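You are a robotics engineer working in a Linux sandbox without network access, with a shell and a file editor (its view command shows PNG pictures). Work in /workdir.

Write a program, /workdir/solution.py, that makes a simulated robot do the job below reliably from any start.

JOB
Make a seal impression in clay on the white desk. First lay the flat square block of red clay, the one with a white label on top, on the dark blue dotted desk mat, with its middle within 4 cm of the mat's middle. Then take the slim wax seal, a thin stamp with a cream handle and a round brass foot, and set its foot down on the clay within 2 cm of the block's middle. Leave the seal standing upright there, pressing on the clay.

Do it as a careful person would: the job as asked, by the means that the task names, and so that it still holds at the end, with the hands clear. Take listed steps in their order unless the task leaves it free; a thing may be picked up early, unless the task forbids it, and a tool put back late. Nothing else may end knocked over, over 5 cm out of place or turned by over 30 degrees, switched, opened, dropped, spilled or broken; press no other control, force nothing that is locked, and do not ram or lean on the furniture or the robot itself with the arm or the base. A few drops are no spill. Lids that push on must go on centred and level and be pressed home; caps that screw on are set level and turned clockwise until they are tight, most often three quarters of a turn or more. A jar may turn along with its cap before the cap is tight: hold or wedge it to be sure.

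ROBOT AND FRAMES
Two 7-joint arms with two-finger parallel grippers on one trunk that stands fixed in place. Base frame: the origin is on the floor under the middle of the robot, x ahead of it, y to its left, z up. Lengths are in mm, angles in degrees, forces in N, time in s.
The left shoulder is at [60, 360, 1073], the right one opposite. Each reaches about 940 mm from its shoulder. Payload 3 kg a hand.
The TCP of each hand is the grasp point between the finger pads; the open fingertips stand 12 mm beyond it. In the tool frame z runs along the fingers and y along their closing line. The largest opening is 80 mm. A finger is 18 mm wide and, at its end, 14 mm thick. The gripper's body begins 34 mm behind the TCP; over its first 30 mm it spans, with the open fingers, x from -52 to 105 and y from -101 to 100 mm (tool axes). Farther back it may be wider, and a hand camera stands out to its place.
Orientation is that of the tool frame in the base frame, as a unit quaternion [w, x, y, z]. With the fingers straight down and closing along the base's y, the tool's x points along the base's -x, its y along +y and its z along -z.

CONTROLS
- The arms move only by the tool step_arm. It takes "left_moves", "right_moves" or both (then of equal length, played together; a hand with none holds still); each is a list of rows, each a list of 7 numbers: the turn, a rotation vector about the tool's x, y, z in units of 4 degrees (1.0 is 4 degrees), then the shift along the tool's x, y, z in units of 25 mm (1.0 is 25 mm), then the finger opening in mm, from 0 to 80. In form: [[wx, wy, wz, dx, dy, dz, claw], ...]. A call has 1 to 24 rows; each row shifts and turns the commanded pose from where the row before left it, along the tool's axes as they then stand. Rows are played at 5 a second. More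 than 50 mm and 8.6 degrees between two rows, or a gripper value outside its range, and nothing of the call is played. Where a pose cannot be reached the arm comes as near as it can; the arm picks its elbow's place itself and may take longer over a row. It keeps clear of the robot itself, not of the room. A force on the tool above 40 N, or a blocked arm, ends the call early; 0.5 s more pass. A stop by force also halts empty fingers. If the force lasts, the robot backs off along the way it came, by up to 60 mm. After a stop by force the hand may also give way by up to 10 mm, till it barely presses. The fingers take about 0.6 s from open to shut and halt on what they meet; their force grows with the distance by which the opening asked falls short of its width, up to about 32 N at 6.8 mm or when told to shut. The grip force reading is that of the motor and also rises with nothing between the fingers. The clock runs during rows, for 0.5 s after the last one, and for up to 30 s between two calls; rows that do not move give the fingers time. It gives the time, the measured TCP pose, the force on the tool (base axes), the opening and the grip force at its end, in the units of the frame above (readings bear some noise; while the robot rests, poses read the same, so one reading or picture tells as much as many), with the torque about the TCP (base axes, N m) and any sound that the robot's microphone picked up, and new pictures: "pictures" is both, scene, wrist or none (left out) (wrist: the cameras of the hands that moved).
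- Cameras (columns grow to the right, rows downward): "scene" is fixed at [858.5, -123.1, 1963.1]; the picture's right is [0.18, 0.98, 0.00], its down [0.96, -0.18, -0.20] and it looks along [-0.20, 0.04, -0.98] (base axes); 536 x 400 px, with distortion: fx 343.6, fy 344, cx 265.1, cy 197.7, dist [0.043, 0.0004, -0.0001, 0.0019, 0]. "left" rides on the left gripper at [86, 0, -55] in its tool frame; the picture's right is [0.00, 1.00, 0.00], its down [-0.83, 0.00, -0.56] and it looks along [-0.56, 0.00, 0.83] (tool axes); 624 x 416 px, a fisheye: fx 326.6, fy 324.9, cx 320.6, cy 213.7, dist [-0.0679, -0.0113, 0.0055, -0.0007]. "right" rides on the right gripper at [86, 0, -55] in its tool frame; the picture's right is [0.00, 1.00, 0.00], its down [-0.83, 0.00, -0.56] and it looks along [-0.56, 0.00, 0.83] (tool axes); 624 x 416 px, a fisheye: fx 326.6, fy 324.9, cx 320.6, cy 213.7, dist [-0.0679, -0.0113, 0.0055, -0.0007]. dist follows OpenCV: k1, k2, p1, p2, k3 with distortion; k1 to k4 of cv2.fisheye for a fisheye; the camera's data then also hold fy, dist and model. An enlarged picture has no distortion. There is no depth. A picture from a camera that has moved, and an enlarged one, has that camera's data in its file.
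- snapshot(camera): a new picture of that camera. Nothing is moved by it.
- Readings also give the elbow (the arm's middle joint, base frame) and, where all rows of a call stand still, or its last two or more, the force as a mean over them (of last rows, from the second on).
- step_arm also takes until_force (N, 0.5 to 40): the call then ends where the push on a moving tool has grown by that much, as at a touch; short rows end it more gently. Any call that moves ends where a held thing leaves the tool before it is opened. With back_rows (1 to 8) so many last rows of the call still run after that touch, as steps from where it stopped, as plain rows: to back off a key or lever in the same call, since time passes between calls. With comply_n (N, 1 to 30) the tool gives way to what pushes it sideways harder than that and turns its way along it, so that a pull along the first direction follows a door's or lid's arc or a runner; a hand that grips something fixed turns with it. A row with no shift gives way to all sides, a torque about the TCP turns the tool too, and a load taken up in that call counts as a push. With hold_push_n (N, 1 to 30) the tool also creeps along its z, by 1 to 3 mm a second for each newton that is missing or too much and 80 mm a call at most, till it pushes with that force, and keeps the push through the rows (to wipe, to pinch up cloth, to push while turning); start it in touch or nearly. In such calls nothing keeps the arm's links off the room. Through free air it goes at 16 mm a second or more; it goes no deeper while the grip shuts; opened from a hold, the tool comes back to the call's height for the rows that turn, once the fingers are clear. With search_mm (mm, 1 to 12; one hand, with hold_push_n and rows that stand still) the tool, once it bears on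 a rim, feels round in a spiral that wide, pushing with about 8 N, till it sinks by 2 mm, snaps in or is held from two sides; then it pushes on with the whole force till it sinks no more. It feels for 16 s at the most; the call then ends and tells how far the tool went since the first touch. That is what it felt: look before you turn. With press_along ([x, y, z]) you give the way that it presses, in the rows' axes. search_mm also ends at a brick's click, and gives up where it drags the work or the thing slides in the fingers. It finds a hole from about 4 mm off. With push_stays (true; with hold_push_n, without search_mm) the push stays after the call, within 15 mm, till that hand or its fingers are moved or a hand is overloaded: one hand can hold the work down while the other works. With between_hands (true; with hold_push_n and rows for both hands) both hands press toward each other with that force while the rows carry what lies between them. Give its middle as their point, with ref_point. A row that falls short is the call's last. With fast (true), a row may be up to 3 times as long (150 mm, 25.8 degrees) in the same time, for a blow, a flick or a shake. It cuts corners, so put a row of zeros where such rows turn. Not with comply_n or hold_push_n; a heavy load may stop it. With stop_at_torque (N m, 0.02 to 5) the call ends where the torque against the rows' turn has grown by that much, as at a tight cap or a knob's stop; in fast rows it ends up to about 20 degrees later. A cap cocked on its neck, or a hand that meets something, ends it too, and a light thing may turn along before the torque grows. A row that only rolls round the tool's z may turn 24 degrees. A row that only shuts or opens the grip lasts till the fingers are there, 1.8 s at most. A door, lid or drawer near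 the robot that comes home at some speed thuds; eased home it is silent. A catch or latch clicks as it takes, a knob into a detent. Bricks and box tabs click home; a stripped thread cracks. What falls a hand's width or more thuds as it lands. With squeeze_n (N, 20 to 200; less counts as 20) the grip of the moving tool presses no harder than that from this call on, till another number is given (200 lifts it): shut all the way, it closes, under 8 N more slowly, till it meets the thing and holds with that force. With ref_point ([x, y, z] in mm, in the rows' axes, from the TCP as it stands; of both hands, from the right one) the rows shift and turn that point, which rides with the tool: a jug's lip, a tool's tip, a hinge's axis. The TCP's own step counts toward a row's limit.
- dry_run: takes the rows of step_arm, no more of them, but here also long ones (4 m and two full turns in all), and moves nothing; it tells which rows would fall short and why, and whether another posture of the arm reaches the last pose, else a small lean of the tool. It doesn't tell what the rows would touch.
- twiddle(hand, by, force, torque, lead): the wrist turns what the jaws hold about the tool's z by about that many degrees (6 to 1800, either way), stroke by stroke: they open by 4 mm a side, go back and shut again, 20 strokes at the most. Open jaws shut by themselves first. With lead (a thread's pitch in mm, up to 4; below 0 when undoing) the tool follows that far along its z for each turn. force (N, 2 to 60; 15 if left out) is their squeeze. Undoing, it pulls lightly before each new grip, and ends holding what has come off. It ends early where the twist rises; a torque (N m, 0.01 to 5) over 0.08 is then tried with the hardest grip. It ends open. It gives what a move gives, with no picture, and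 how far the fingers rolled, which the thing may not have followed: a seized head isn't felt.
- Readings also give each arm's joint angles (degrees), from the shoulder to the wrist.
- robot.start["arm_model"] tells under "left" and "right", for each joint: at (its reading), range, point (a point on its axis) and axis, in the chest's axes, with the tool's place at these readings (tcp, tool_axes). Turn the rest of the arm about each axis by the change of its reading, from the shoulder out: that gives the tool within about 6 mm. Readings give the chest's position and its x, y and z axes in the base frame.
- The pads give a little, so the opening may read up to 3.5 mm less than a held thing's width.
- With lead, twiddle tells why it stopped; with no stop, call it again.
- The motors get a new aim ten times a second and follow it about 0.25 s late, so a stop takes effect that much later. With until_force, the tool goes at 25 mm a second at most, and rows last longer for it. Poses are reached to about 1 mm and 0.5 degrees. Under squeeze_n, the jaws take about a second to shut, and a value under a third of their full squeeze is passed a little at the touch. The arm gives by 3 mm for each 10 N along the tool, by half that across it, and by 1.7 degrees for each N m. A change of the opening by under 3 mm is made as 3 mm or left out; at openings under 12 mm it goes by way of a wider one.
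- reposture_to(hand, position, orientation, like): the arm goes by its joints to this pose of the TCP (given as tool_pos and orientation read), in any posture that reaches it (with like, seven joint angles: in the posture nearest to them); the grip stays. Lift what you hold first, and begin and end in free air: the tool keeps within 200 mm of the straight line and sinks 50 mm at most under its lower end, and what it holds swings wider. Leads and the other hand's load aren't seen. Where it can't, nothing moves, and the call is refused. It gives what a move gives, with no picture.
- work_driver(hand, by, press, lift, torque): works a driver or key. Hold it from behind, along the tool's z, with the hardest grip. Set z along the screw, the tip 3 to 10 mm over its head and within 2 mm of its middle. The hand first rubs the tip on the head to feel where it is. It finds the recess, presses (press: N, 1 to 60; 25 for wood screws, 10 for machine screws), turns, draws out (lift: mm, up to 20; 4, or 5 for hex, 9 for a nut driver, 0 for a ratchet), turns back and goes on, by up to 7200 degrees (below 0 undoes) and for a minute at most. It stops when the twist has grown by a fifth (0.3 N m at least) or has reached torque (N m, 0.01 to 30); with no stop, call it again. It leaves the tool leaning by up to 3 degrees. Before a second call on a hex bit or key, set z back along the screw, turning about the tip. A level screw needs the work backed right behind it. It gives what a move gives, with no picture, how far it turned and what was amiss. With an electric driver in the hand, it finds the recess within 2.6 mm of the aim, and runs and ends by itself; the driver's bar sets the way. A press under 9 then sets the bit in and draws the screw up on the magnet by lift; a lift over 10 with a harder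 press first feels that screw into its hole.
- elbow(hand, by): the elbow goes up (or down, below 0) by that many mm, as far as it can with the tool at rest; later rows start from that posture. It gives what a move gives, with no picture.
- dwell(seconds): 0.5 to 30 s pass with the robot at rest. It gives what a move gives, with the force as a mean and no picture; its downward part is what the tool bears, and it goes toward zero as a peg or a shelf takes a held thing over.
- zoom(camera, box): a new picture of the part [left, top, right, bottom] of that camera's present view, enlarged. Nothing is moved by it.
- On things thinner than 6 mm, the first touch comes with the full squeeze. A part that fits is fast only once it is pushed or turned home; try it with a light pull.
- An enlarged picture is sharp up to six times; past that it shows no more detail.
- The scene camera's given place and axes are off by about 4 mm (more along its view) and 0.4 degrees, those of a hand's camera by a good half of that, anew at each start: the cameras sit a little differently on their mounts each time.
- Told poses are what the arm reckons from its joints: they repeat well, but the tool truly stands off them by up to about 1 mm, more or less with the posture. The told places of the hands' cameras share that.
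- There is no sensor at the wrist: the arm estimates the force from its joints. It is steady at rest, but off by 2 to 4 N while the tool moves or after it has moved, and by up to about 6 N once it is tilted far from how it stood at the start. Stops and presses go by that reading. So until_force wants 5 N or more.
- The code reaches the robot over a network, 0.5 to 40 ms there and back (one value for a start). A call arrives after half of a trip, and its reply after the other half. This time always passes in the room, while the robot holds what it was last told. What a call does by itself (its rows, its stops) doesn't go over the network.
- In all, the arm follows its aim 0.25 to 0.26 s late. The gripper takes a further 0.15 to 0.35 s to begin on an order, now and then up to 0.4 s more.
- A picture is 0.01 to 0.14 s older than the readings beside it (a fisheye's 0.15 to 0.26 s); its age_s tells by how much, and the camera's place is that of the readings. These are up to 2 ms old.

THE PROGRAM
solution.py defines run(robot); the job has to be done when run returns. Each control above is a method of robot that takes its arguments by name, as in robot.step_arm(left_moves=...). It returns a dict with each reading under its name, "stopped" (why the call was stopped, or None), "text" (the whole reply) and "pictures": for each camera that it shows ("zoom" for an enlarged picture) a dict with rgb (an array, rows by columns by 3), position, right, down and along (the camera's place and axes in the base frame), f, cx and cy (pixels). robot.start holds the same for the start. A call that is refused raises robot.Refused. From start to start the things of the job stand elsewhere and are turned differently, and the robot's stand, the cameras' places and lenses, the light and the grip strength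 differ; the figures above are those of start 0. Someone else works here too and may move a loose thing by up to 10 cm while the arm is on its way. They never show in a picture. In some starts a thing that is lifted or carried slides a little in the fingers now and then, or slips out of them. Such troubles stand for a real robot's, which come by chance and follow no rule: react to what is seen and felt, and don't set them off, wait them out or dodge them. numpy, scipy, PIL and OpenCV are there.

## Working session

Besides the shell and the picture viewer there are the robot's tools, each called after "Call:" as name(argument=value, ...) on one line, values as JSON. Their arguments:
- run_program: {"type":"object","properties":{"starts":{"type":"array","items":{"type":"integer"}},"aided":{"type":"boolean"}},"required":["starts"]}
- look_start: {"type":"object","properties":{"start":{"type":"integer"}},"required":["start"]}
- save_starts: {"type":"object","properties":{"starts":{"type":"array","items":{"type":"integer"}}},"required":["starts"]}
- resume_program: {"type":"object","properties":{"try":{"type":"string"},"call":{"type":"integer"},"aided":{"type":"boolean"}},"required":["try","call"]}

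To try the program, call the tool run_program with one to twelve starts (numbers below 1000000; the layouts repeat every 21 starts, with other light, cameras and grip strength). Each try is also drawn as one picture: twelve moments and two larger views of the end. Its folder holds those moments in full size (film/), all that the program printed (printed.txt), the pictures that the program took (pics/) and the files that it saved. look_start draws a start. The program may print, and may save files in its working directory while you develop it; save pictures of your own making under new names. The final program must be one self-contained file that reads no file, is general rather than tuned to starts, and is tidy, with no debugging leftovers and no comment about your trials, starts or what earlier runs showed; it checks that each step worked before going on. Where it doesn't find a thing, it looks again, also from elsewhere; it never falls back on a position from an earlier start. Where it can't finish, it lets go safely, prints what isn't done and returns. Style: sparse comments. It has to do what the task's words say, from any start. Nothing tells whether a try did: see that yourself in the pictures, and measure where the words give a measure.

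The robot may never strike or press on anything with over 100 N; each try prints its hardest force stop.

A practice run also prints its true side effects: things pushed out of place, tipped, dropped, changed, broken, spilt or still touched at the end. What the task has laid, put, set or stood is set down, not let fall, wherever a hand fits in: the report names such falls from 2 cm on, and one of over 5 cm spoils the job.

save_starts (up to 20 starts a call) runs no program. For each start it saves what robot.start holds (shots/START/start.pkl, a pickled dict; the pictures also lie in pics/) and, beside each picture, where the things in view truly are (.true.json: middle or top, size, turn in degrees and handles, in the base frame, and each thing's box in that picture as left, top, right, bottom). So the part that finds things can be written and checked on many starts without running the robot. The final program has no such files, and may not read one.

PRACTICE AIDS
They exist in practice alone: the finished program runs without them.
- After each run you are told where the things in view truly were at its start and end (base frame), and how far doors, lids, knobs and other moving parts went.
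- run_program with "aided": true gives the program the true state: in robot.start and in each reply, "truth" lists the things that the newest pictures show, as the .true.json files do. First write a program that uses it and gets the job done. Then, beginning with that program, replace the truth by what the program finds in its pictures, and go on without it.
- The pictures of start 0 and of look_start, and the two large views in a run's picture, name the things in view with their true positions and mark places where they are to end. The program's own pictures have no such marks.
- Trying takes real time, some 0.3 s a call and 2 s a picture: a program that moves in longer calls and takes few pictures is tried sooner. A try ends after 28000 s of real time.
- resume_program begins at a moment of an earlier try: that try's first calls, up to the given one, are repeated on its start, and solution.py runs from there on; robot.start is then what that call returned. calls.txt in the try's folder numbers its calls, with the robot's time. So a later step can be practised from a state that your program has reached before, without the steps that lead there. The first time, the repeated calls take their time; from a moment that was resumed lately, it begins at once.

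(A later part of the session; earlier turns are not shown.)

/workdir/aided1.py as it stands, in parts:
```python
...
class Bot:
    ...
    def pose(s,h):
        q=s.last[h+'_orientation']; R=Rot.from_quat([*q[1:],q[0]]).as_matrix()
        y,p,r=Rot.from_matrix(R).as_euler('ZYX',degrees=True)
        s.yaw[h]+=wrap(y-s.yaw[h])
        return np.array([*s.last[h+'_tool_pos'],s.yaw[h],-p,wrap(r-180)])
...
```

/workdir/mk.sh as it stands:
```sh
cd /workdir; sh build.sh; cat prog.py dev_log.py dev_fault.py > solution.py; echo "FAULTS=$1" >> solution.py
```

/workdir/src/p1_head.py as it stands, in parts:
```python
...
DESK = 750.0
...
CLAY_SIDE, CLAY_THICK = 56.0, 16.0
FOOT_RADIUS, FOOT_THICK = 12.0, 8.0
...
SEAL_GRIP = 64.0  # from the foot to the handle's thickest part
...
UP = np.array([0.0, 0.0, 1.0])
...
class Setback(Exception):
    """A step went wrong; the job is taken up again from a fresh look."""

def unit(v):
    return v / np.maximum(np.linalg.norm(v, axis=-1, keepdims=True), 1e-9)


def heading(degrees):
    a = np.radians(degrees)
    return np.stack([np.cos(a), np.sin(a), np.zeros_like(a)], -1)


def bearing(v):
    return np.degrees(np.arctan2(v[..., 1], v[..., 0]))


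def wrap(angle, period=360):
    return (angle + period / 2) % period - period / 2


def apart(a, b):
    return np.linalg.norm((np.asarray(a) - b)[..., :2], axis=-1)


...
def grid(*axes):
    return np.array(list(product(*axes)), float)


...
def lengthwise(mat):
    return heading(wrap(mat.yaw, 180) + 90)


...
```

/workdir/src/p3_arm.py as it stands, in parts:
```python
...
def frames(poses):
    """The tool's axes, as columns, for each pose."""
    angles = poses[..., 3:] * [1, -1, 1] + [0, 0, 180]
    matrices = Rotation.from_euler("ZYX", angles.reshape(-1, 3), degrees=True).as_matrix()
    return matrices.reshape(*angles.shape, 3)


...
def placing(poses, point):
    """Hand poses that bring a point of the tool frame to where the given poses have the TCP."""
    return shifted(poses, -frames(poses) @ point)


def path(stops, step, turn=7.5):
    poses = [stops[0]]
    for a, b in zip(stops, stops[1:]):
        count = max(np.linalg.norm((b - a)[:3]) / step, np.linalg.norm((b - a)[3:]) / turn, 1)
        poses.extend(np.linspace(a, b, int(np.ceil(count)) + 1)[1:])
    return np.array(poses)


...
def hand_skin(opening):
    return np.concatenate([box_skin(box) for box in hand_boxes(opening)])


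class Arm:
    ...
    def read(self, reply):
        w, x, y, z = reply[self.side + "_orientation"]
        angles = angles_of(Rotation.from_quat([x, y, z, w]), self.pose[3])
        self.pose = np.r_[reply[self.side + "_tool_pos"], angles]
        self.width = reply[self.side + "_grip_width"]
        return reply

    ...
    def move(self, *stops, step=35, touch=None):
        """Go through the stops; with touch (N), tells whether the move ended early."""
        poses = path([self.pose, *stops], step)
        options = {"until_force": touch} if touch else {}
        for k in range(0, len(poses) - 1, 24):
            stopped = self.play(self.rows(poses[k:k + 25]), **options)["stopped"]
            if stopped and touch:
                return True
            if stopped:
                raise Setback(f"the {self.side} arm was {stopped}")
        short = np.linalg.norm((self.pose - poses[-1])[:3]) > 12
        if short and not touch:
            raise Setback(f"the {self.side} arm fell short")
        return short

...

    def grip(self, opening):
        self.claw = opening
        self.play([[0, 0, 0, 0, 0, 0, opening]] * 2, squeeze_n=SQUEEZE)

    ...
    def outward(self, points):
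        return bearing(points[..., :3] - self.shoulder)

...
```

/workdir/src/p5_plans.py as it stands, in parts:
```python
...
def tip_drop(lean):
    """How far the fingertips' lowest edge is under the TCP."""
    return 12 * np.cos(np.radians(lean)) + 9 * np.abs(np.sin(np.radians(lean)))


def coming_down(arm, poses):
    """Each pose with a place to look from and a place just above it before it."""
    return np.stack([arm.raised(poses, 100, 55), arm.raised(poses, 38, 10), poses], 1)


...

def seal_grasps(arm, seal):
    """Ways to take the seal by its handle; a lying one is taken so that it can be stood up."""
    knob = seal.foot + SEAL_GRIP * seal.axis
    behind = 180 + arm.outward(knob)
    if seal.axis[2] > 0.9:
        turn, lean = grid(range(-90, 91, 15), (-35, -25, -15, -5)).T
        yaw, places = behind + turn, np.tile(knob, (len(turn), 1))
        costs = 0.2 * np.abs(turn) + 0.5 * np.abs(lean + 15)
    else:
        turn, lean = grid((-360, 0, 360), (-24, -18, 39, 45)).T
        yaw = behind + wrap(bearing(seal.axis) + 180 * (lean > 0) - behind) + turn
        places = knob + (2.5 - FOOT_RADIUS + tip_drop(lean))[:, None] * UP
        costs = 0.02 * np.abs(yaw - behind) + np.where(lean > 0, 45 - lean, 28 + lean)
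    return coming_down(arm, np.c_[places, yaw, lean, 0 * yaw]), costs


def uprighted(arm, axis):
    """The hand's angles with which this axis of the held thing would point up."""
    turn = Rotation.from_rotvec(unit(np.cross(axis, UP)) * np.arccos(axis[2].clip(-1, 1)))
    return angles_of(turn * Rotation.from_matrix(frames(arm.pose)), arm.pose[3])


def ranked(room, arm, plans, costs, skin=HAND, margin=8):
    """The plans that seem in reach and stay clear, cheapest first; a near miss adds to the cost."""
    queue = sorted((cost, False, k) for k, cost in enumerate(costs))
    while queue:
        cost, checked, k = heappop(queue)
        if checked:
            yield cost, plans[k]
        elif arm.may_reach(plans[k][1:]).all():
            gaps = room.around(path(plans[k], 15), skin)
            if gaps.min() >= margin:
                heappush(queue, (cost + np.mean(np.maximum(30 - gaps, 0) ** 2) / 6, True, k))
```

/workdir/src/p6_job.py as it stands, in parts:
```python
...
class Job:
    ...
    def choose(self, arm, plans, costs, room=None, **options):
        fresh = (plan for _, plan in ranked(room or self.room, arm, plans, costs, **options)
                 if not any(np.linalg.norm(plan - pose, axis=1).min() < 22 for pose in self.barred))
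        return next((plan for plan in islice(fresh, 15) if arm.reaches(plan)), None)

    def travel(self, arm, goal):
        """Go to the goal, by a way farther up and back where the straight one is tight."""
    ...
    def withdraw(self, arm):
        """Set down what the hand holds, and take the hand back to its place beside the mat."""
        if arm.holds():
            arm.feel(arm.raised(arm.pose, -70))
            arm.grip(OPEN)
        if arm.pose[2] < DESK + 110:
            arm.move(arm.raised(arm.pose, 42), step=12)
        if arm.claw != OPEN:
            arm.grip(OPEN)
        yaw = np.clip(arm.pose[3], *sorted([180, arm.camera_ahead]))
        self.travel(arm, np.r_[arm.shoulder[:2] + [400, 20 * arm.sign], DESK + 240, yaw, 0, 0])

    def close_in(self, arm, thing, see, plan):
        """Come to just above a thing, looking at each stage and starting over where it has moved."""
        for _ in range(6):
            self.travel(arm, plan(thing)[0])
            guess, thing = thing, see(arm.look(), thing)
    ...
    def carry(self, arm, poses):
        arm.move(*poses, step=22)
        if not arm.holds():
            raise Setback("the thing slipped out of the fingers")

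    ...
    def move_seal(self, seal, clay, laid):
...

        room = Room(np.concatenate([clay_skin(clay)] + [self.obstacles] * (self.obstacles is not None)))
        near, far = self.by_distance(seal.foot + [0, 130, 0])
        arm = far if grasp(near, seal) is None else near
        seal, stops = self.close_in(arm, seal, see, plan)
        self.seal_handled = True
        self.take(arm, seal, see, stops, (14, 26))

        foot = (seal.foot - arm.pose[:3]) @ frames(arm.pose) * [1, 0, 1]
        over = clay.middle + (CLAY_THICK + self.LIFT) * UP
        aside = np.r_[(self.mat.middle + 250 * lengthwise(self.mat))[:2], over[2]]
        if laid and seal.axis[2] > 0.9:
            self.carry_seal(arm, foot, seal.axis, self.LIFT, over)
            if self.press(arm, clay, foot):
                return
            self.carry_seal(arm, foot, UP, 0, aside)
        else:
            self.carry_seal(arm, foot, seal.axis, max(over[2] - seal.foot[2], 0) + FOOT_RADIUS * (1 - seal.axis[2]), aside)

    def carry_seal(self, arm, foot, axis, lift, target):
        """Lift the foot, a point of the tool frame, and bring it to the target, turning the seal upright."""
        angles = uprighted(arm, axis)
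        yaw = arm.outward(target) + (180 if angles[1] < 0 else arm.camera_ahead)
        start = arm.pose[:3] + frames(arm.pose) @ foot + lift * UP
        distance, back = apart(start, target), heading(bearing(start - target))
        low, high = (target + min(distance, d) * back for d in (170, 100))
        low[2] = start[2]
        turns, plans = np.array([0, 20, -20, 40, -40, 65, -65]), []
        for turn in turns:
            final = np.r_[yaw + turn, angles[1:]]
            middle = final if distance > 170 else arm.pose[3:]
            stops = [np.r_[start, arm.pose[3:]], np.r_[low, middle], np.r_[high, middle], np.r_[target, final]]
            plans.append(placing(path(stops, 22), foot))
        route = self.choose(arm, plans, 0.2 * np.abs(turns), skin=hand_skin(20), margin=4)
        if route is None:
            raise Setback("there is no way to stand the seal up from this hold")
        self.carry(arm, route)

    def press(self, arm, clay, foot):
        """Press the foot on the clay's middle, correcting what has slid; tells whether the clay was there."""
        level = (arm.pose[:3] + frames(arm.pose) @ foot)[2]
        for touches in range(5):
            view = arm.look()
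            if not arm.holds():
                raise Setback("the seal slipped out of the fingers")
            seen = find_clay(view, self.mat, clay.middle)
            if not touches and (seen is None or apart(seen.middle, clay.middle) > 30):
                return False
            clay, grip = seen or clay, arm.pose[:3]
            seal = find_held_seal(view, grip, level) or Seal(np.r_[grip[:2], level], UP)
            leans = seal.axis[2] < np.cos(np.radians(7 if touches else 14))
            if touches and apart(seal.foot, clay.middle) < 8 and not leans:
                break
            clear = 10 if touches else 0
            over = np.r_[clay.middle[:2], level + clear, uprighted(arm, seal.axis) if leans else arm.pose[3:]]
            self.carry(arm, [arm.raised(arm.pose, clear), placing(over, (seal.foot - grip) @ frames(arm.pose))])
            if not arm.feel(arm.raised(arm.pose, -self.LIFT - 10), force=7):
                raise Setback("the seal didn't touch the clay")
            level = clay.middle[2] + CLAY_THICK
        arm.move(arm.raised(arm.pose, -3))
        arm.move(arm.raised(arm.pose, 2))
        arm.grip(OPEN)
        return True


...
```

```bash
cd /workdir; python - <<'E'
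p='src/p1_head.py'; s=open(p).read()
s=s.replace('''def unit(v):''','''class Stuck(Setback):
    """An arm didn't get where it was sent."""


def unit(v):''')
open(p,'w').write(s)
p='src/p3_arm.py'; s=open(p).read()
s=s.replace('raise Setback(f"the {self.side} arm fell short")','raise Stuck(f"the {self.side} arm fell short")')
s=s.replace('''    def grip(self, opening):''','''    def unwind(self, pose):
        """Go to the pose by the joints, into a posture like the first one."""
        x, y, z, w = Rotation.from_matrix(frames(pose)).as_quat().tolist()
        self.pose = pose
        self.read(self.robot.reposture_to(hand=self.side, position=pose[:3].tolist(), orientation=[w, x, y, z],
                                          like=self.robot.start[self.side + "_joint angles"]))

    def grip(self, opening):''').replace('''        self.pose = pose
        self.read(self.robot.reposture_to(hand=self.side, position=pose[:3].tolist(), orientation=[w, x, y, z],
                                          like=self.robot.start[self.side + "_joint angles"]))
''','''        reply = self.robot.reposture_to(hand=self.side, position=pose[:3].tolist(), orientation=[w, x, y, z],
                                        like=list(self.robot.start[self.side + "_joint angles"]))
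        self.pose = pose
        self.read(reply)
''')
open(p,'w').write(s)

p='src/p5_plans.py'; s=open(p).read()
a=s.index("def seal_grasps"); b=s.index("def uprighted")
s=s[:a]+'''def seal_grasps(arm, seal):
    """Ways to take the seal by its handle; a lying one, if possible, leaning so that it can be stood up."""
    knob = seal.foot + SEAL_GRIP * seal.axis
    behind = 180 + arm.outward(knob)
    if seal.axis[2] > 0.9:
        turn, lean = grid(range(-90, 91, 15), (-35, -25, -15, -5)).T
        yaw, places = behind + turn, np.tile(knob, (len(turn), 1))
        costs = 0.2 * np.abs(turn) + 0.5 * np.abs(lean + 15)
    else:
        askew = wrap(bearing(seal.axis) - behind)
        options = grid((-360, -180, 0, 180, 360), (-25, -10, 10, 25))
        if abs(askew) < 70 and seal.axis[2] > -0.1:
            options = np.r_[options, [[-180 * arm.sign, 45]]]
        yaw, lean = behind + askew + options[:, 0], options[:, 1]
        places = knob + (2.5 - FOOT_RADIUS + tip_drop(lean))[:, None] * UP
        costs = (lean < 45) * (50 + 0.05 * np.abs(yaw - behind + 45 * arm.sign) + 0.3 * np.abs(lean))
    return coming_down(arm, np.c_[places, yaw, lean, 0 * yaw]), costs


'''+s[b:]
s+='''

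def seal_routes(arm, foot, lift, target, endings):
    """Ways to lift the foot, a point of the tool frame, and bring it to the target with each of these angles."""
    start = arm.pose[:3] + frames(arm.pose) @ foot + lift * UP
    distance, back = apart(start, target), heading(bearing(start - target))
    low, high = (target + min(distance, d) * back for d in (170, 100))
    low[2] = start[2]
    routes = []
    for final in endings:
        middle = final if distance > 170 else arm.pose[3:]
        stops = [np.r_[start, arm.pose[3:]], np.r_[low, middle], np.r_[high, middle], np.r_[target, final]]
        routes.append(placing(path(stops, 22), foot))
    return routes
'''
# keep ranked last
a=s.index("def ranked"); b=s.index("def seal_routes")
s=s[:a]+s[b:]+"\n\n"+s[a:b].rstrip('\n')+'\n'
open(p,'w').write(s)

p='src/p6_job.py'; s=open(p).read()
a=s.index("        foot = (seal.foot - arm.pose[:3]) @ frames(arm.pose) * [1, 0, 1]"); b=s.index("    def press(self")
s=s[:a]+'''        foot = (seal.foot - arm.pose[:3]) @ frames(arm.pose) * [1, 0, 1]
        over = clay.middle + (CLAY_THICK + self.LIFT) * UP
        aside = np.r_[(self.mat.middle + 240 * lengthwise(self.mat))[:2], over[2]]
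        if laid and seal.axis[2] > 0.9:
            self.carry_seal(arm, foot, seal.axis, self.LIFT, over)
            if not self.press(arm, clay, foot):
                self.carry_seal(arm, foot, UP, 0, aside)
        else:
            lift = max(over[2] - seal.foot[2], 0) + FOOT_RADIUS * (1 - seal.axis[2])
            self.carry_seal(arm, foot, seal.axis, lift, aside)

    def carry_seal(self, arm, foot, axis, lift, target):
        """Bring the seal to the target upright or, where the hold rules that out, lying ready to be stood up."""
        angles = uprighted(arm, axis)
        if axis[2] > 0.9 or arm.pose[4] > 40:
            turns = np.array([0, 20, -20, 40, -40, 65, -65])
            angles[0] = arm.outward(target) + 180
        else:
            turns = grid((-360, 0, 360), (0, -20, 20)).sum(1)
            angles = arm.pose[3:] + [wrap(self.arms[0].outward(target) + 210 - bearing(axis)), 0, 0]
            target = target + FOOT_RADIUS * UP
        routes = seal_routes(arm, foot, lift, target, angles + np.outer(turns, [1, 0, 0]))
        route = self.choose(arm, routes, 0.2 * np.abs(turns), skin=hand_skin(20), margin=4)
        if route is None:
            self.barred.append(arm.pose)
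            raise Setback("there is no way to carry the seal with this hold")
        self.carry(arm, route)

'''+s[b:]
s=s.replace('''        yaw = np.clip(arm.pose[3], *sorted([180, arm.camera_ahead]))
        self.travel(arm, np.r_[arm.shoulder[:2] + [400, 20 * arm.sign], DESK + 240, yaw, 0, 0])
''','''        yaw = np.clip(arm.pose[3], *sorted([180, arm.camera_ahead]))
        home = np.r_[arm.shoulder[:2] + [400, 20 * arm.sign], DESK + 240, yaw, 0, 0]
        try:
            self.travel(arm, home)
        except Stuck:
            arm.unwind(home)
''').replace("if arm.pose[2] < DESK + 110:","if arm.pose[2] < DESK + 95:")
open(p,'w').write(s)
E
sh mk.sh "{816:('topple_start',20),583:('topple_end',90),825:('topple_end',0)}"; python -c "import solution"
```

```text
(no output)
```

Call:
run_program(starts=[1,5,9], aided=true)

```text
start 1: the program ran to its end; ended at 362 s after 171 calls; force stops 0; side effects: waxseal tipped; picture: runs/018_start1/film.png
truly, at the start (base frame, mm): clay block middle [917.0, -340.0, 758.0], turned 90.0 degrees; dotted desk mat middle [683.0, -75.0, 751.0], turned 180.0 degrees; wax seal middle [816.0, 348.0, 790.0], turned -174.0 degrees; note pad middle [670.0, -460.0, 774.0], turned 171.0 degrees; order pad middle [690.0, -468.0, 766.0], turned -176.0 degrees; spiral sketchbook middle [685.0, -470.0, 756.0], turned 177.0 degrees; staple box middle [920.0, -70.0, 794.0], turned 180.0 degrees; binder clip middle [983.0, 111.0, 756.0], turned -157.0 degrees; binder clip middle [985.0, 81.0, 756.0], turned 158.0 degrees; stapler arm middle [983.0, -16.0, 792.0], turned to -0.0 degrees (shut 0.0, open 6.0)
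truly, at the end (base frame, mm): clay block middle [1000.0, -357.0, 758.0], turned 89.0 degrees; dotted desk mat middle [683.0, -75.0, 751.0], turned 180.0 degrees; wax seal middle [862.0, 366.0, 762.0], turned 110.0 degrees; note pad middle [670.0, -460.0, 774.0], turned 171.0 degrees; order pad middle [690.0, -468.0, 766.0], turned -176.0 degrees; spiral sketchbook middle [685.0, -470.0, 756.0], turned 177.0 degrees; spiral diary middle [680.0, -700.0, 775.0], turned 176.0 degrees; fineliner middle [689.0, -705.0, 791.0], turned -177.0 degrees
truly, parts that move: stapler arm turns from 0 (shut) to 6 (open) degrees: -0 at the start, -0 to -0 on the way, -0 at the end; clip case lid turns from 0 (shut) to 110 (open) degrees: -0 at the start, -0 to -0 on the way, -0 at the end; pen case lid turns from 0 (shut) to 110 (open) degrees: -0 at the start, -0 to -0 on the way, -0 at the end
Setback: the hand can't get at the clay
Setback: the hand can't get at the clay
Setback: the hand can't get at the clay
Setback: the hand can't get at the clay
Setback: the hand can't get at the clay
Setback: the hand can't get at the clay
Setback: the hand can't get at the clay
Setback: the hand can't get at the clay
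Setback: the hand can't get at the clay
Setback: the hand can't get at the clay
Setback: the hand can't get at the clay
Setback: the hand can't get at the clay
Setback: the hand can't get at the clay
Setback: the hand can't get at the clay
Not done: the clay is not on the mat's middle with the seal on it

start 5: the program ran to its end; ended at 379 s after 263 calls; force stops 0; side effects: none; picture: runs/018_start5/film.png
truly, at the start (base frame, mm): clay block middle [923.0, -395.0, 758.0], turned -85.0 degrees; dotted desk mat middle [633.0, -125.0, 751.0], turned 180.0 degrees; wax seal middle [583.0, 262.0, 790.0], turned -9.0 degrees; painted stone middle [185.0, -972.0, 769.0], turned 180.0 degrees; pen case lid middle [640.0, -770.0, 805.0], turned to -0.0 degrees (shut 0.0, open 110.0); spiral diary middle [630.0, -750.0, 775.0], turned 176.0 degrees; fineliner middle [639.0, -755.0, 791.0], turned -177.0 degrees; fineliner middle [640.0, -770.0, 791.0], turned -177.0 degrees; pen case middle [640.0, -770.0, 793.0], turned -177.0 degrees; fineliner middle [640.0, -785.0, 791.0], turned -177.0 degrees; card folder middle [640.0, -750.0, 758.0], turned -178.0 degrees; sliding window middle [496.0, -1037.0, 1087.0], slid to 0.0 (shut 0.0, open 450.0); note pad middle [620.0, -510.0, 774.0], turned 171.0 degrees; spiral sketchbook middle [635.0, -520.0, 756.0], turned 177.0 degrees; order pad middle [640.0, -518.0, 766.0], turned -176.0 degrees
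truly, at the end (base frame, mm): clay block middle [634.0, -126.0, 761.0], turned -86.0 degrees; dotted desk mat middle [633.0, -125.0, 751.0], turned 180.0 degrees; wax seal middle [634.0, -126.0, 809.0], turned -127.0 degrees; note pad middle [620.0, -510.0, 774.0], turned 171.0 degrees; order pad middle [640.0, -518.0, 766.0], turned -176.0 degrees; spiral sketchbook middle [635.0, -520.0, 756.0], turned 177.0 degrees
truly, parts that move: pen case lid turns from 0 (shut) to 110 (open) degrees: -0 at the start, -0 to -0 on the way, -0 at the end; sliding window slides from 0 (shut) to 450 (open) mm: 0 at the start, 0 to 0 on the way, 0 at the end; stapler arm turns from 0 (shut) to 6 (open) degrees: -0 at the start, -0 to -0 on the way, -0 at the end; clip case lid turns from 0 (shut) to 110 (open) degrees: -0 at the start, -0 to -0 on the way, -0 at the end
Setback: the thing has moved
Setback: the thing has moved
Setback: the thing has moved
Setback: the thing has moved
Setback: the thing has moved
Setback: the thing has moved
Done: the seal stands on the clay.

start 9: the program ran to its end; ended at 347 s after 250 calls; force stops 0; side effects: none; picture: runs/018_start9/film.png
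truly, at the start (base frame, mm): clay block middle [840.0, -388.0, 758.0], turned 109.0 degrees; dotted desk mat middle [633.0, -125.0, 751.0], turned 180.0 degrees; wax seal middle [825.0, 261.0, 790.0], turned 122.0 degrees; note pad middle [620.0, -510.0, 774.0], turned 171.0 degrees; order pad middle [640.0, -518.0, 766.0], turned -176.0 degrees; spiral sketchbook middle [635.0, -520.0, 756.0], turned 177.0 degrees
truly, at the end (base frame, mm): clay block middle [636.0, -126.0, 761.0], turned 107.0 degrees; dotted desk mat middle [633.0, -125.0, 751.0], turned 180.0 degrees; wax seal middle [637.0, -126.0, 809.0], turned 82.0 degrees; note pad middle [620.0, -510.0, 774.0], turned 171.0 degrees; order pad middle [640.0, -518.0, 766.0], turned -176.0 degrees; spiral sketchbook middle [635.0, -520.0, 756.0], turned 177.0 degrees
truly, parts that move: pen case lid turns from 0 (shut) to 110 (open) degrees: -0 at the start, -0 to -0 on the way, -0 at the end; stapler arm turns from 0 (shut) to 6 (open) degrees: -0 at the start, -0 to -0 on the way, -0 at the end; desk lamp power button slides from 0 (shut) to 2 (open) mm: -0 at the start, -0 to -0 on the way, -0 at the end; clip case lid turns from 0 (shut) to 110 (open) degrees: -0 at the start, -0 to -0 on the way, -0 at the end
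Setback: there is no way to carry the seal with this hold
Setback: there is no way to carry the seal with this hold
Setback: there is no way to carry the seal with this hold
Done: the seal stands on the clay.
```

```bash
cd /workdir; ls; wc -l src/*; cat src/p1_head.py src/p3_arm.py src/p5_plans.py
```

```text
aided1.py
brief.py
build.sh
dev_fault.py
dev_log.py
dev_survey.py
geo.py
handview.py
lg.py
mk.sh
mont.py
moves.py
pics
plot.py
prog.py
reach.py
runs
shots
solution.py
src
start0
summ.py
sweep.py
t_bad.py
t_bad2.py
t_c2.py
t_c3.py
t_c4.py
t_clay.py
t_fp.py
t_fp2.py
t_keep.py
t_m2.py
t_mat.py
t_prof.py
t_room.py
t_scene.py
t_seal.py
t_show.py
t_stereo.py
t_wb.py
tile.py
view
   79 src/p1_head.py
  289 src/p2_vision.py
  153 src/p3_arm.py
   85 src/p4_room.py
   95 src/p5_plans.py
  376 src/p6_job.py
 1077 total
"""Lay the clay block on the middle of the desk mat, then stand the wax seal on the clay.

A hand pose is [x, y, z, yaw, lean, roll]: yaw is the bearing of the hand's camera side and
lean raises that side, so that the fingers point forward along the bearing.
"""
from collections import namedtuple
from heapq import heappop, heappush
from itertools import chain, islice, product

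import cv2
import numpy as np
from scipy import ndimage, optimize
from scipy.spatial import cKDTree
from scipy.spatial.transform import Rotation

DESK = 750.0
MAT_SIZE, MAT_THICK = np.array([294.0, 584.0]), 3.0
CLAY_SIDE, CLAY_THICK = 56.0, 16.0
FOOT_RADIUS, FOOT_THICK = 12.0, 8.0
HANDLE = np.array([[23, 6.5], [40, 6.2], [66, 11.0], [76, 9.0]])  # height, radius
SEAL_GRIP = 64.0  # from the foot to the handle's thickest part
OPEN, SQUEEZE = 80.0, 30
UP = np.array([0.0, 0.0, 1.0])

Slab = namedtuple("Slab", "middle yaw")  # middle of the underside
Seal = namedtuple("Seal", "foot axis")  # middle of the foot's face, way to the handle


class Setback(Exception):
    """A step went wrong; the job is taken up again from a fresh look."""


class Stuck(Setback):
    """An arm didn't get where it was sent."""


def unit(v):
    return v / np.maximum(np.linalg.norm(v, axis=-1, keepdims=True), 1e-9)


def heading(degrees):
    a = np.radians(degrees)
    return np.stack([np.cos(a), np.sin(a), np.zeros_like(a)], -1)


def bearing(v):
    return np.degrees(np.arctan2(v[..., 1], v[..., 0]))


def wrap(angle, period=360):
    return (angle + period / 2) % period - period / 2


def apart(a, b):
    return np.linalg.norm((np.asarray(a) - b)[..., :2], axis=-1)


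def ramp(x, low, high):
    return np.clip((x - low) / (high - low), 0, 1)


def grid(*axes):
    return np.array(list(product(*axes)), float)


def over_mat(mat, points, margin=0.0):
    d = points - mat.middle
    return ((np.abs(d @ heading(mat.yaw)) < MAT_SIZE[0] / 2 + margin)
            & (np.abs(d @ heading(mat.yaw + 90)) < MAT_SIZE[1] / 2 + margin))


def lengthwise(mat):
    return heading(wrap(mat.yaw, 180) + 90)


def level_at(mat, point):
    return DESK + MAT_THICK * over_mat(mat, point)




# ---------------------------------------------------------------- arms

def frames(poses):
    """The tool's axes, as columns, for each pose."""
    angles = poses[..., 3:] * [1, -1, 1] + [0, 0, 180]
    matrices = Rotation.from_euler("ZYX", angles.reshape(-1, 3), degrees=True).as_matrix()
    return matrices.reshape(*angles.shape, 3)


def angles_of(rotation, near_yaw):
    yaw, pitch, roll = rotation.as_euler("ZYX", degrees=True)
    return np.array([near_yaw + wrap(yaw - near_yaw), -pitch, wrap(roll - 180)])


def shifted(poses, by):
    return poses + np.concatenate([by, np.zeros_like(by)], -1)


def placing(poses, point):
    """Hand poses that bring a point of the tool frame to where the given poses have the TCP."""
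    return shifted(poses, -frames(poses) @ point)


def path(stops, step, turn=7.5):
    poses = [stops[0]]
    for a, b in zip(stops, stops[1:]):
        count = max(np.linalg.norm((b - a)[:3]) / step, np.linalg.norm((b - a)[3:]) / turn, 1)
        poses.extend(np.linspace(a, b, int(np.ceil(count)) + 1)[1:])
    return np.array(poses)


def hand_boxes(opening):
    """Fingers, body, side box, camera, flange lug and wrist, as boxes in the tool frame."""
    w = opening / 2
    finger = np.array([[[-10, w, -2], [10, w + 14, 12]], [[-10, w, -16], [10, w + 22, -2]],
                       [[-11, w, -34], [11, w + 29, -16]]])
    rest = [[[-22, -103, -110], [24, 103, -34]], [[-54, -16, -84], [-22, 16, -42]],
            [[24, -16, -85], [112, 16, -47]], [[-20, 46, -155], [20, 93, -115]],
            [[-50, -50, -290], [50, 50, -110]]]
    return np.concatenate([finger, finger * [1, -1, 1], rest])


def box_skin(box, spacing=13):
    points = grid(*[np.linspace(a, b, int(np.ceil(abs(b - a) / spacing)) + 1) for a, b in box.T])
    return points[np.isclose(points[:, None], box).any((1, 2))]


def hand_skin(opening):
    return np.concatenate([box_skin(box) for box in hand_boxes(opening)])


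class Arm:
    def __init__(self, robot, side):
        self.robot, self.side = robot, side
        self.sign = 1 if side == "left" else -1
        self.shoulder = np.array(robot.start["chest position"]) + [60, 360 * self.sign, 0]
        self.camera_ahead = 180 - 180 * self.sign  # the yaw for it that the wrist can roll to
        self.camera_error = None
        self.claw = OPEN
        self.pose = np.array([0, 0, 0, 180.0, 0, 0])
        self.read(robot.start)

    def read(self, reply):
        w, x, y, z = reply[self.side + "_orientation"]
        angles = angles_of(Rotation.from_quat([x, y, z, w]), self.pose[3])
        self.pose = np.r_[reply[self.side + "_tool_pos"], angles]
        self.width = reply[self.side + "_grip_width"]
        return reply

    def play(self, rows, **options):
        return self.read(self.robot.step_arm(**{self.side + "_moves": rows}, **options))

    def rows(self, poses):
        back = frames(poses[:-1]).transpose(0, 2, 1)
        turns = Rotation.from_matrix(back @ frames(poses[1:])).as_rotvec(degrees=True)
        shifts = (back @ np.diff(poses[:, :3], axis=0)[..., None])[..., 0]
        return np.c_[turns / 4, shifts / 25, np.full(len(turns), self.claw)].tolist()

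    def move(self, *stops, step=35, touch=None):
        """Go through the stops; with touch (N), tells whether the move ended early."""
        poses = path([self.pose, *stops], step)
        options = {"until_force": touch} if touch else {}
        for k in range(0, len(poses) - 1, 24):
            stopped = self.play(self.rows(poses[k:k + 25]), **options)["stopped"]
            if stopped and touch:
                return True
            if stopped:
                raise Setback(f"the {self.side} arm was {stopped}")
        short = np.linalg.norm((self.pose - poses[-1])[:3]) > 12
        if short and not touch:
            raise Stuck(f"the {self.side} arm fell short")
        return short

    def feel(self, goal, force=6):
        """Creep to the goal; tells whether something bars the way, which takes two touches at one height."""
        last = np.inf
        for _ in range(4):
            if not self.move(goal, step=5, touch=force):
                return False
            if last - self.pose[2] < 2:
                break
            last = self.pose[2]
        return True

    def unwind(self, pose):
        """Go to the pose by the joints, into a posture like the first one."""
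        x, y, z, w = Rotation.from_matrix(frames(pose)).as_quat().tolist()
        reply = self.robot.reposture_to(hand=self.side, position=pose[:3].tolist(), orientation=[w, x, y, z],
                                        like=list(self.robot.start[self.side + "_joint angles"]))
        self.pose = pose
        self.read(reply)

    def grip(self, opening):
        self.claw = opening
        self.play([[0, 0, 0, 0, 0, 0, opening]] * 2, squeeze_n=SQUEEZE)

    def holds(self):
        return self.claw == 0 and self.width > 7

    def look(self):
        """A picture taken at rest, with the hand itself and the lens's rim blacked out."""
        view = View.of(self.play([[0, 0, 0, 0, 0, 0, self.claw]] * 2, pictures="wrist")["pictures"][self.side])
        frame, pixels = frames(self.pose), pixel_grid(view.rgb.shape[1::-1])
        eye, rays = (view.position - self.pose[:3]) @ frame, view.rays(pixels) @ frame + 1e-9
        hidden = np.linalg.norm(pixels - view.centre, axis=-1) > view.rgb.shape[1] / 2
        for box in hand_boxes(self.width)[:7]:
            crossings = (box[:, None, None] - eye) / rays
            hidden |= crossings.min(0).max(-1).clip(0) < crossings.max(0).min(-1)
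        view.rgb = np.maximum(view.rgb, 1) * (cv2.dilate(np.uint8(hidden), disc(9)) == 0)[..., None]
        if self.camera_error is not None:
            view.position -= frame @ self.camera_error
        return view

    def outward(self, points):
        return bearing(points[..., :3] - self.shoulder)

    def raised(self, poses, up, back=0.0):
        return shifted(poses, up * UP - back * heading(self.outward(poses)))

    def may_reach(self, poses):
        """A quick estimate from the arm's stretch and the roll of its wrist."""
        along = frames(poses)[..., 2]
        home = self.shoulder - (poses[..., :3] - 207 * along)
        wrist = 88 * unit(home - along * (home * along).sum(-1, keepdims=True))
        roll = poses[..., 3] - self.outward(poses) - 180 + 45 * self.sign
        return (np.linalg.norm(home - wrist, axis=-1) < 712) & (np.abs(roll) < 164)

    def reaches(self, stops):
        poses = path([self.pose, *stops], 200, 45)
        rows = self.rows(poses[np.linspace(0, len(poses) - 1, min(len(poses), 25)).round().astype(int)])
        return "every row is in reach" in self.robot.dry_run(**{self.side + "_moves": rows})["text"]


# ---------------------------------------------------------------- plans

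HAND = hand_skin(OPEN)


def clay_skin(clay):
    half = CLAY_SIDE / 2
    skin = box_skin(np.array([[-half, -half, 0], [half, half, CLAY_THICK]]))
    return clay.middle + skin @ np.array([heading(clay.yaw), heading(clay.yaw + 90), UP])


def tip_drop(lean):
    """How far the fingertips' lowest edge is under the TCP."""
    return 12 * np.cos(np.radians(lean)) + 9 * np.abs(np.sin(np.radians(lean)))


def coming_down(arm, poses):
    """Each pose with a place to look from and a place just above it before it."""
    return np.stack([arm.raised(poses, 100, 55), arm.raised(poses, 38, 10), poses], 1)


def clay_grasps(arm, clay):
    """Ways to take the block by two sides, with their costs; leaning gives reach."""
    face, askew, lean, short = grid((-90, 0, 90), range(-15, 16, 5), range(6, 47, 4), (0, 6, 12)).T
    ahead = arm.camera_ahead + arm.outward(clay.middle)
    yaw = ahead + wrap(clay.yaw - ahead, 90) + face + askew
    places = clay.middle - short[:, None] * heading(yaw) + (3.5 + tip_drop(lean))[:, None] * UP
    costs = np.abs(askew) + 0.4 * np.abs(lean - 22) + 0.5 * short + 0.08 * np.abs(yaw - ahead)
    return coming_down(arm, np.c_[places, yaw, lean, 0 * yaw]), costs


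def clay_slides(arm, clay, shift):
    """Ways to slide the block by the shift with one fingertip on its top."""
    finger, turn, lean, roll, short = grid((-1, 1), range(-60, 61, 12), range(10, 59, 8), (0, 12), (0, 10, 19)).T
    outward = arm.outward(clay.middle)
    spots = clay.middle + CLAY_THICK * UP - short[:, None] * heading(outward)
    poses = np.c_[spots, arm.camera_ahead + outward + turn, lean, finger * roll]
    tips = np.c_[np.full(len(lean), -9), finger * (47 + roll / 2), np.full(len(lean), 12)]
    poses = shifted(poses, -(frames(poses) @ tips[..., None])[..., 0])
    plans = np.concatenate([coming_down(arm, poses), shifted(poses, shift)[:, None]], 1)
    return plans, 0.3 * np.abs(lean - 26) + 0.1 * np.abs(turn) + 0.3 * roll + 0.6 * short


def seal_grasps(arm, seal):
    """Ways to take the seal by its handle; a lying one, if possible, leaning so that it can be stood up."""
    knob = seal.foot + SEAL_GRIP * seal.axis
    behind = 180 + arm.outward(knob)
    if seal.axis[2] > 0.9:
        turn, lean = grid(range(-90, 91, 15), (-35, -25, -15, -5)).T
        yaw, places = behind + turn, np.tile(knob, (len(turn), 1))
        costs = 0.2 * np.abs(turn) + 0.5 * np.abs(lean + 15)
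    else:
        askew = wrap(bearing(seal.axis) - behind)
        options = grid((-360, -180, 0, 180, 360), (-25, -10, 10, 25))
        if abs(askew) < 70 and seal.axis[2] > -0.1:
            options = np.r_[options, [[-180 * arm.sign, 45]]]
        yaw, lean = behind + askew + options[:, 0], options[:, 1]
        places = knob + (2.5 - FOOT_RADIUS + tip_drop(lean))[:, None] * UP
        costs = (lean < 45) * (50 + 0.05 * np.abs(yaw - behind + 45 * arm.sign) + 0.3 * np.abs(lean))
    return coming_down(arm, np.c_[places, yaw, lean, 0 * yaw]), costs


def uprighted(arm, axis):
    """The hand's angles with which this axis of the held thing would point up."""
    turn = Rotation.from_rotvec(unit(np.cross(axis, UP)) * np.arccos(axis[2].clip(-1, 1)))
    return angles_of(turn * Rotation.from_matrix(frames(arm.pose)), arm.pose[3])


def seal_routes(arm, foot, lift, target, endings):
    """Ways to lift the foot, a point of the tool frame, and bring it to the target with each of these angles."""
    start = arm.pose[:3] + frames(arm.pose) @ foot + lift * UP
    distance, back = apart(start, target), heading(bearing(start - target))
    low, high = (target + min(distance, d) * back for d in (170, 100))
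    low[2] = start[2]
    routes = []
    for final in endings:
        middle = final if distance > 170 else arm.pose[3:]
        stops = [np.r_[start, arm.pose[3:]], np.r_[low, middle], np.r_[high, middle], np.r_[target, final]]
        routes.append(placing(path(stops, 22), foot))
    return routes


def ranked(room, arm, plans, costs, skin=HAND, margin=8):
    """The plans that seem in reach and stay clear, cheapest first; a near miss adds to the cost."""
    queue = sorted((cost, False, k) for k, cost in enumerate(costs))
    while queue:
        cost, checked, k = heappop(queue)
        if checked:
            yield cost, plans[k]
        elif arm.may_reach(plans[k][1:]).all():
            gaps = room.around(path(plans[k], 15), skin)
            if gaps.min() >= margin:
                heappush(queue, (cost + np.mean(np.maximum(30 - gaps, 0) ** 2) / 6, True, k))
```

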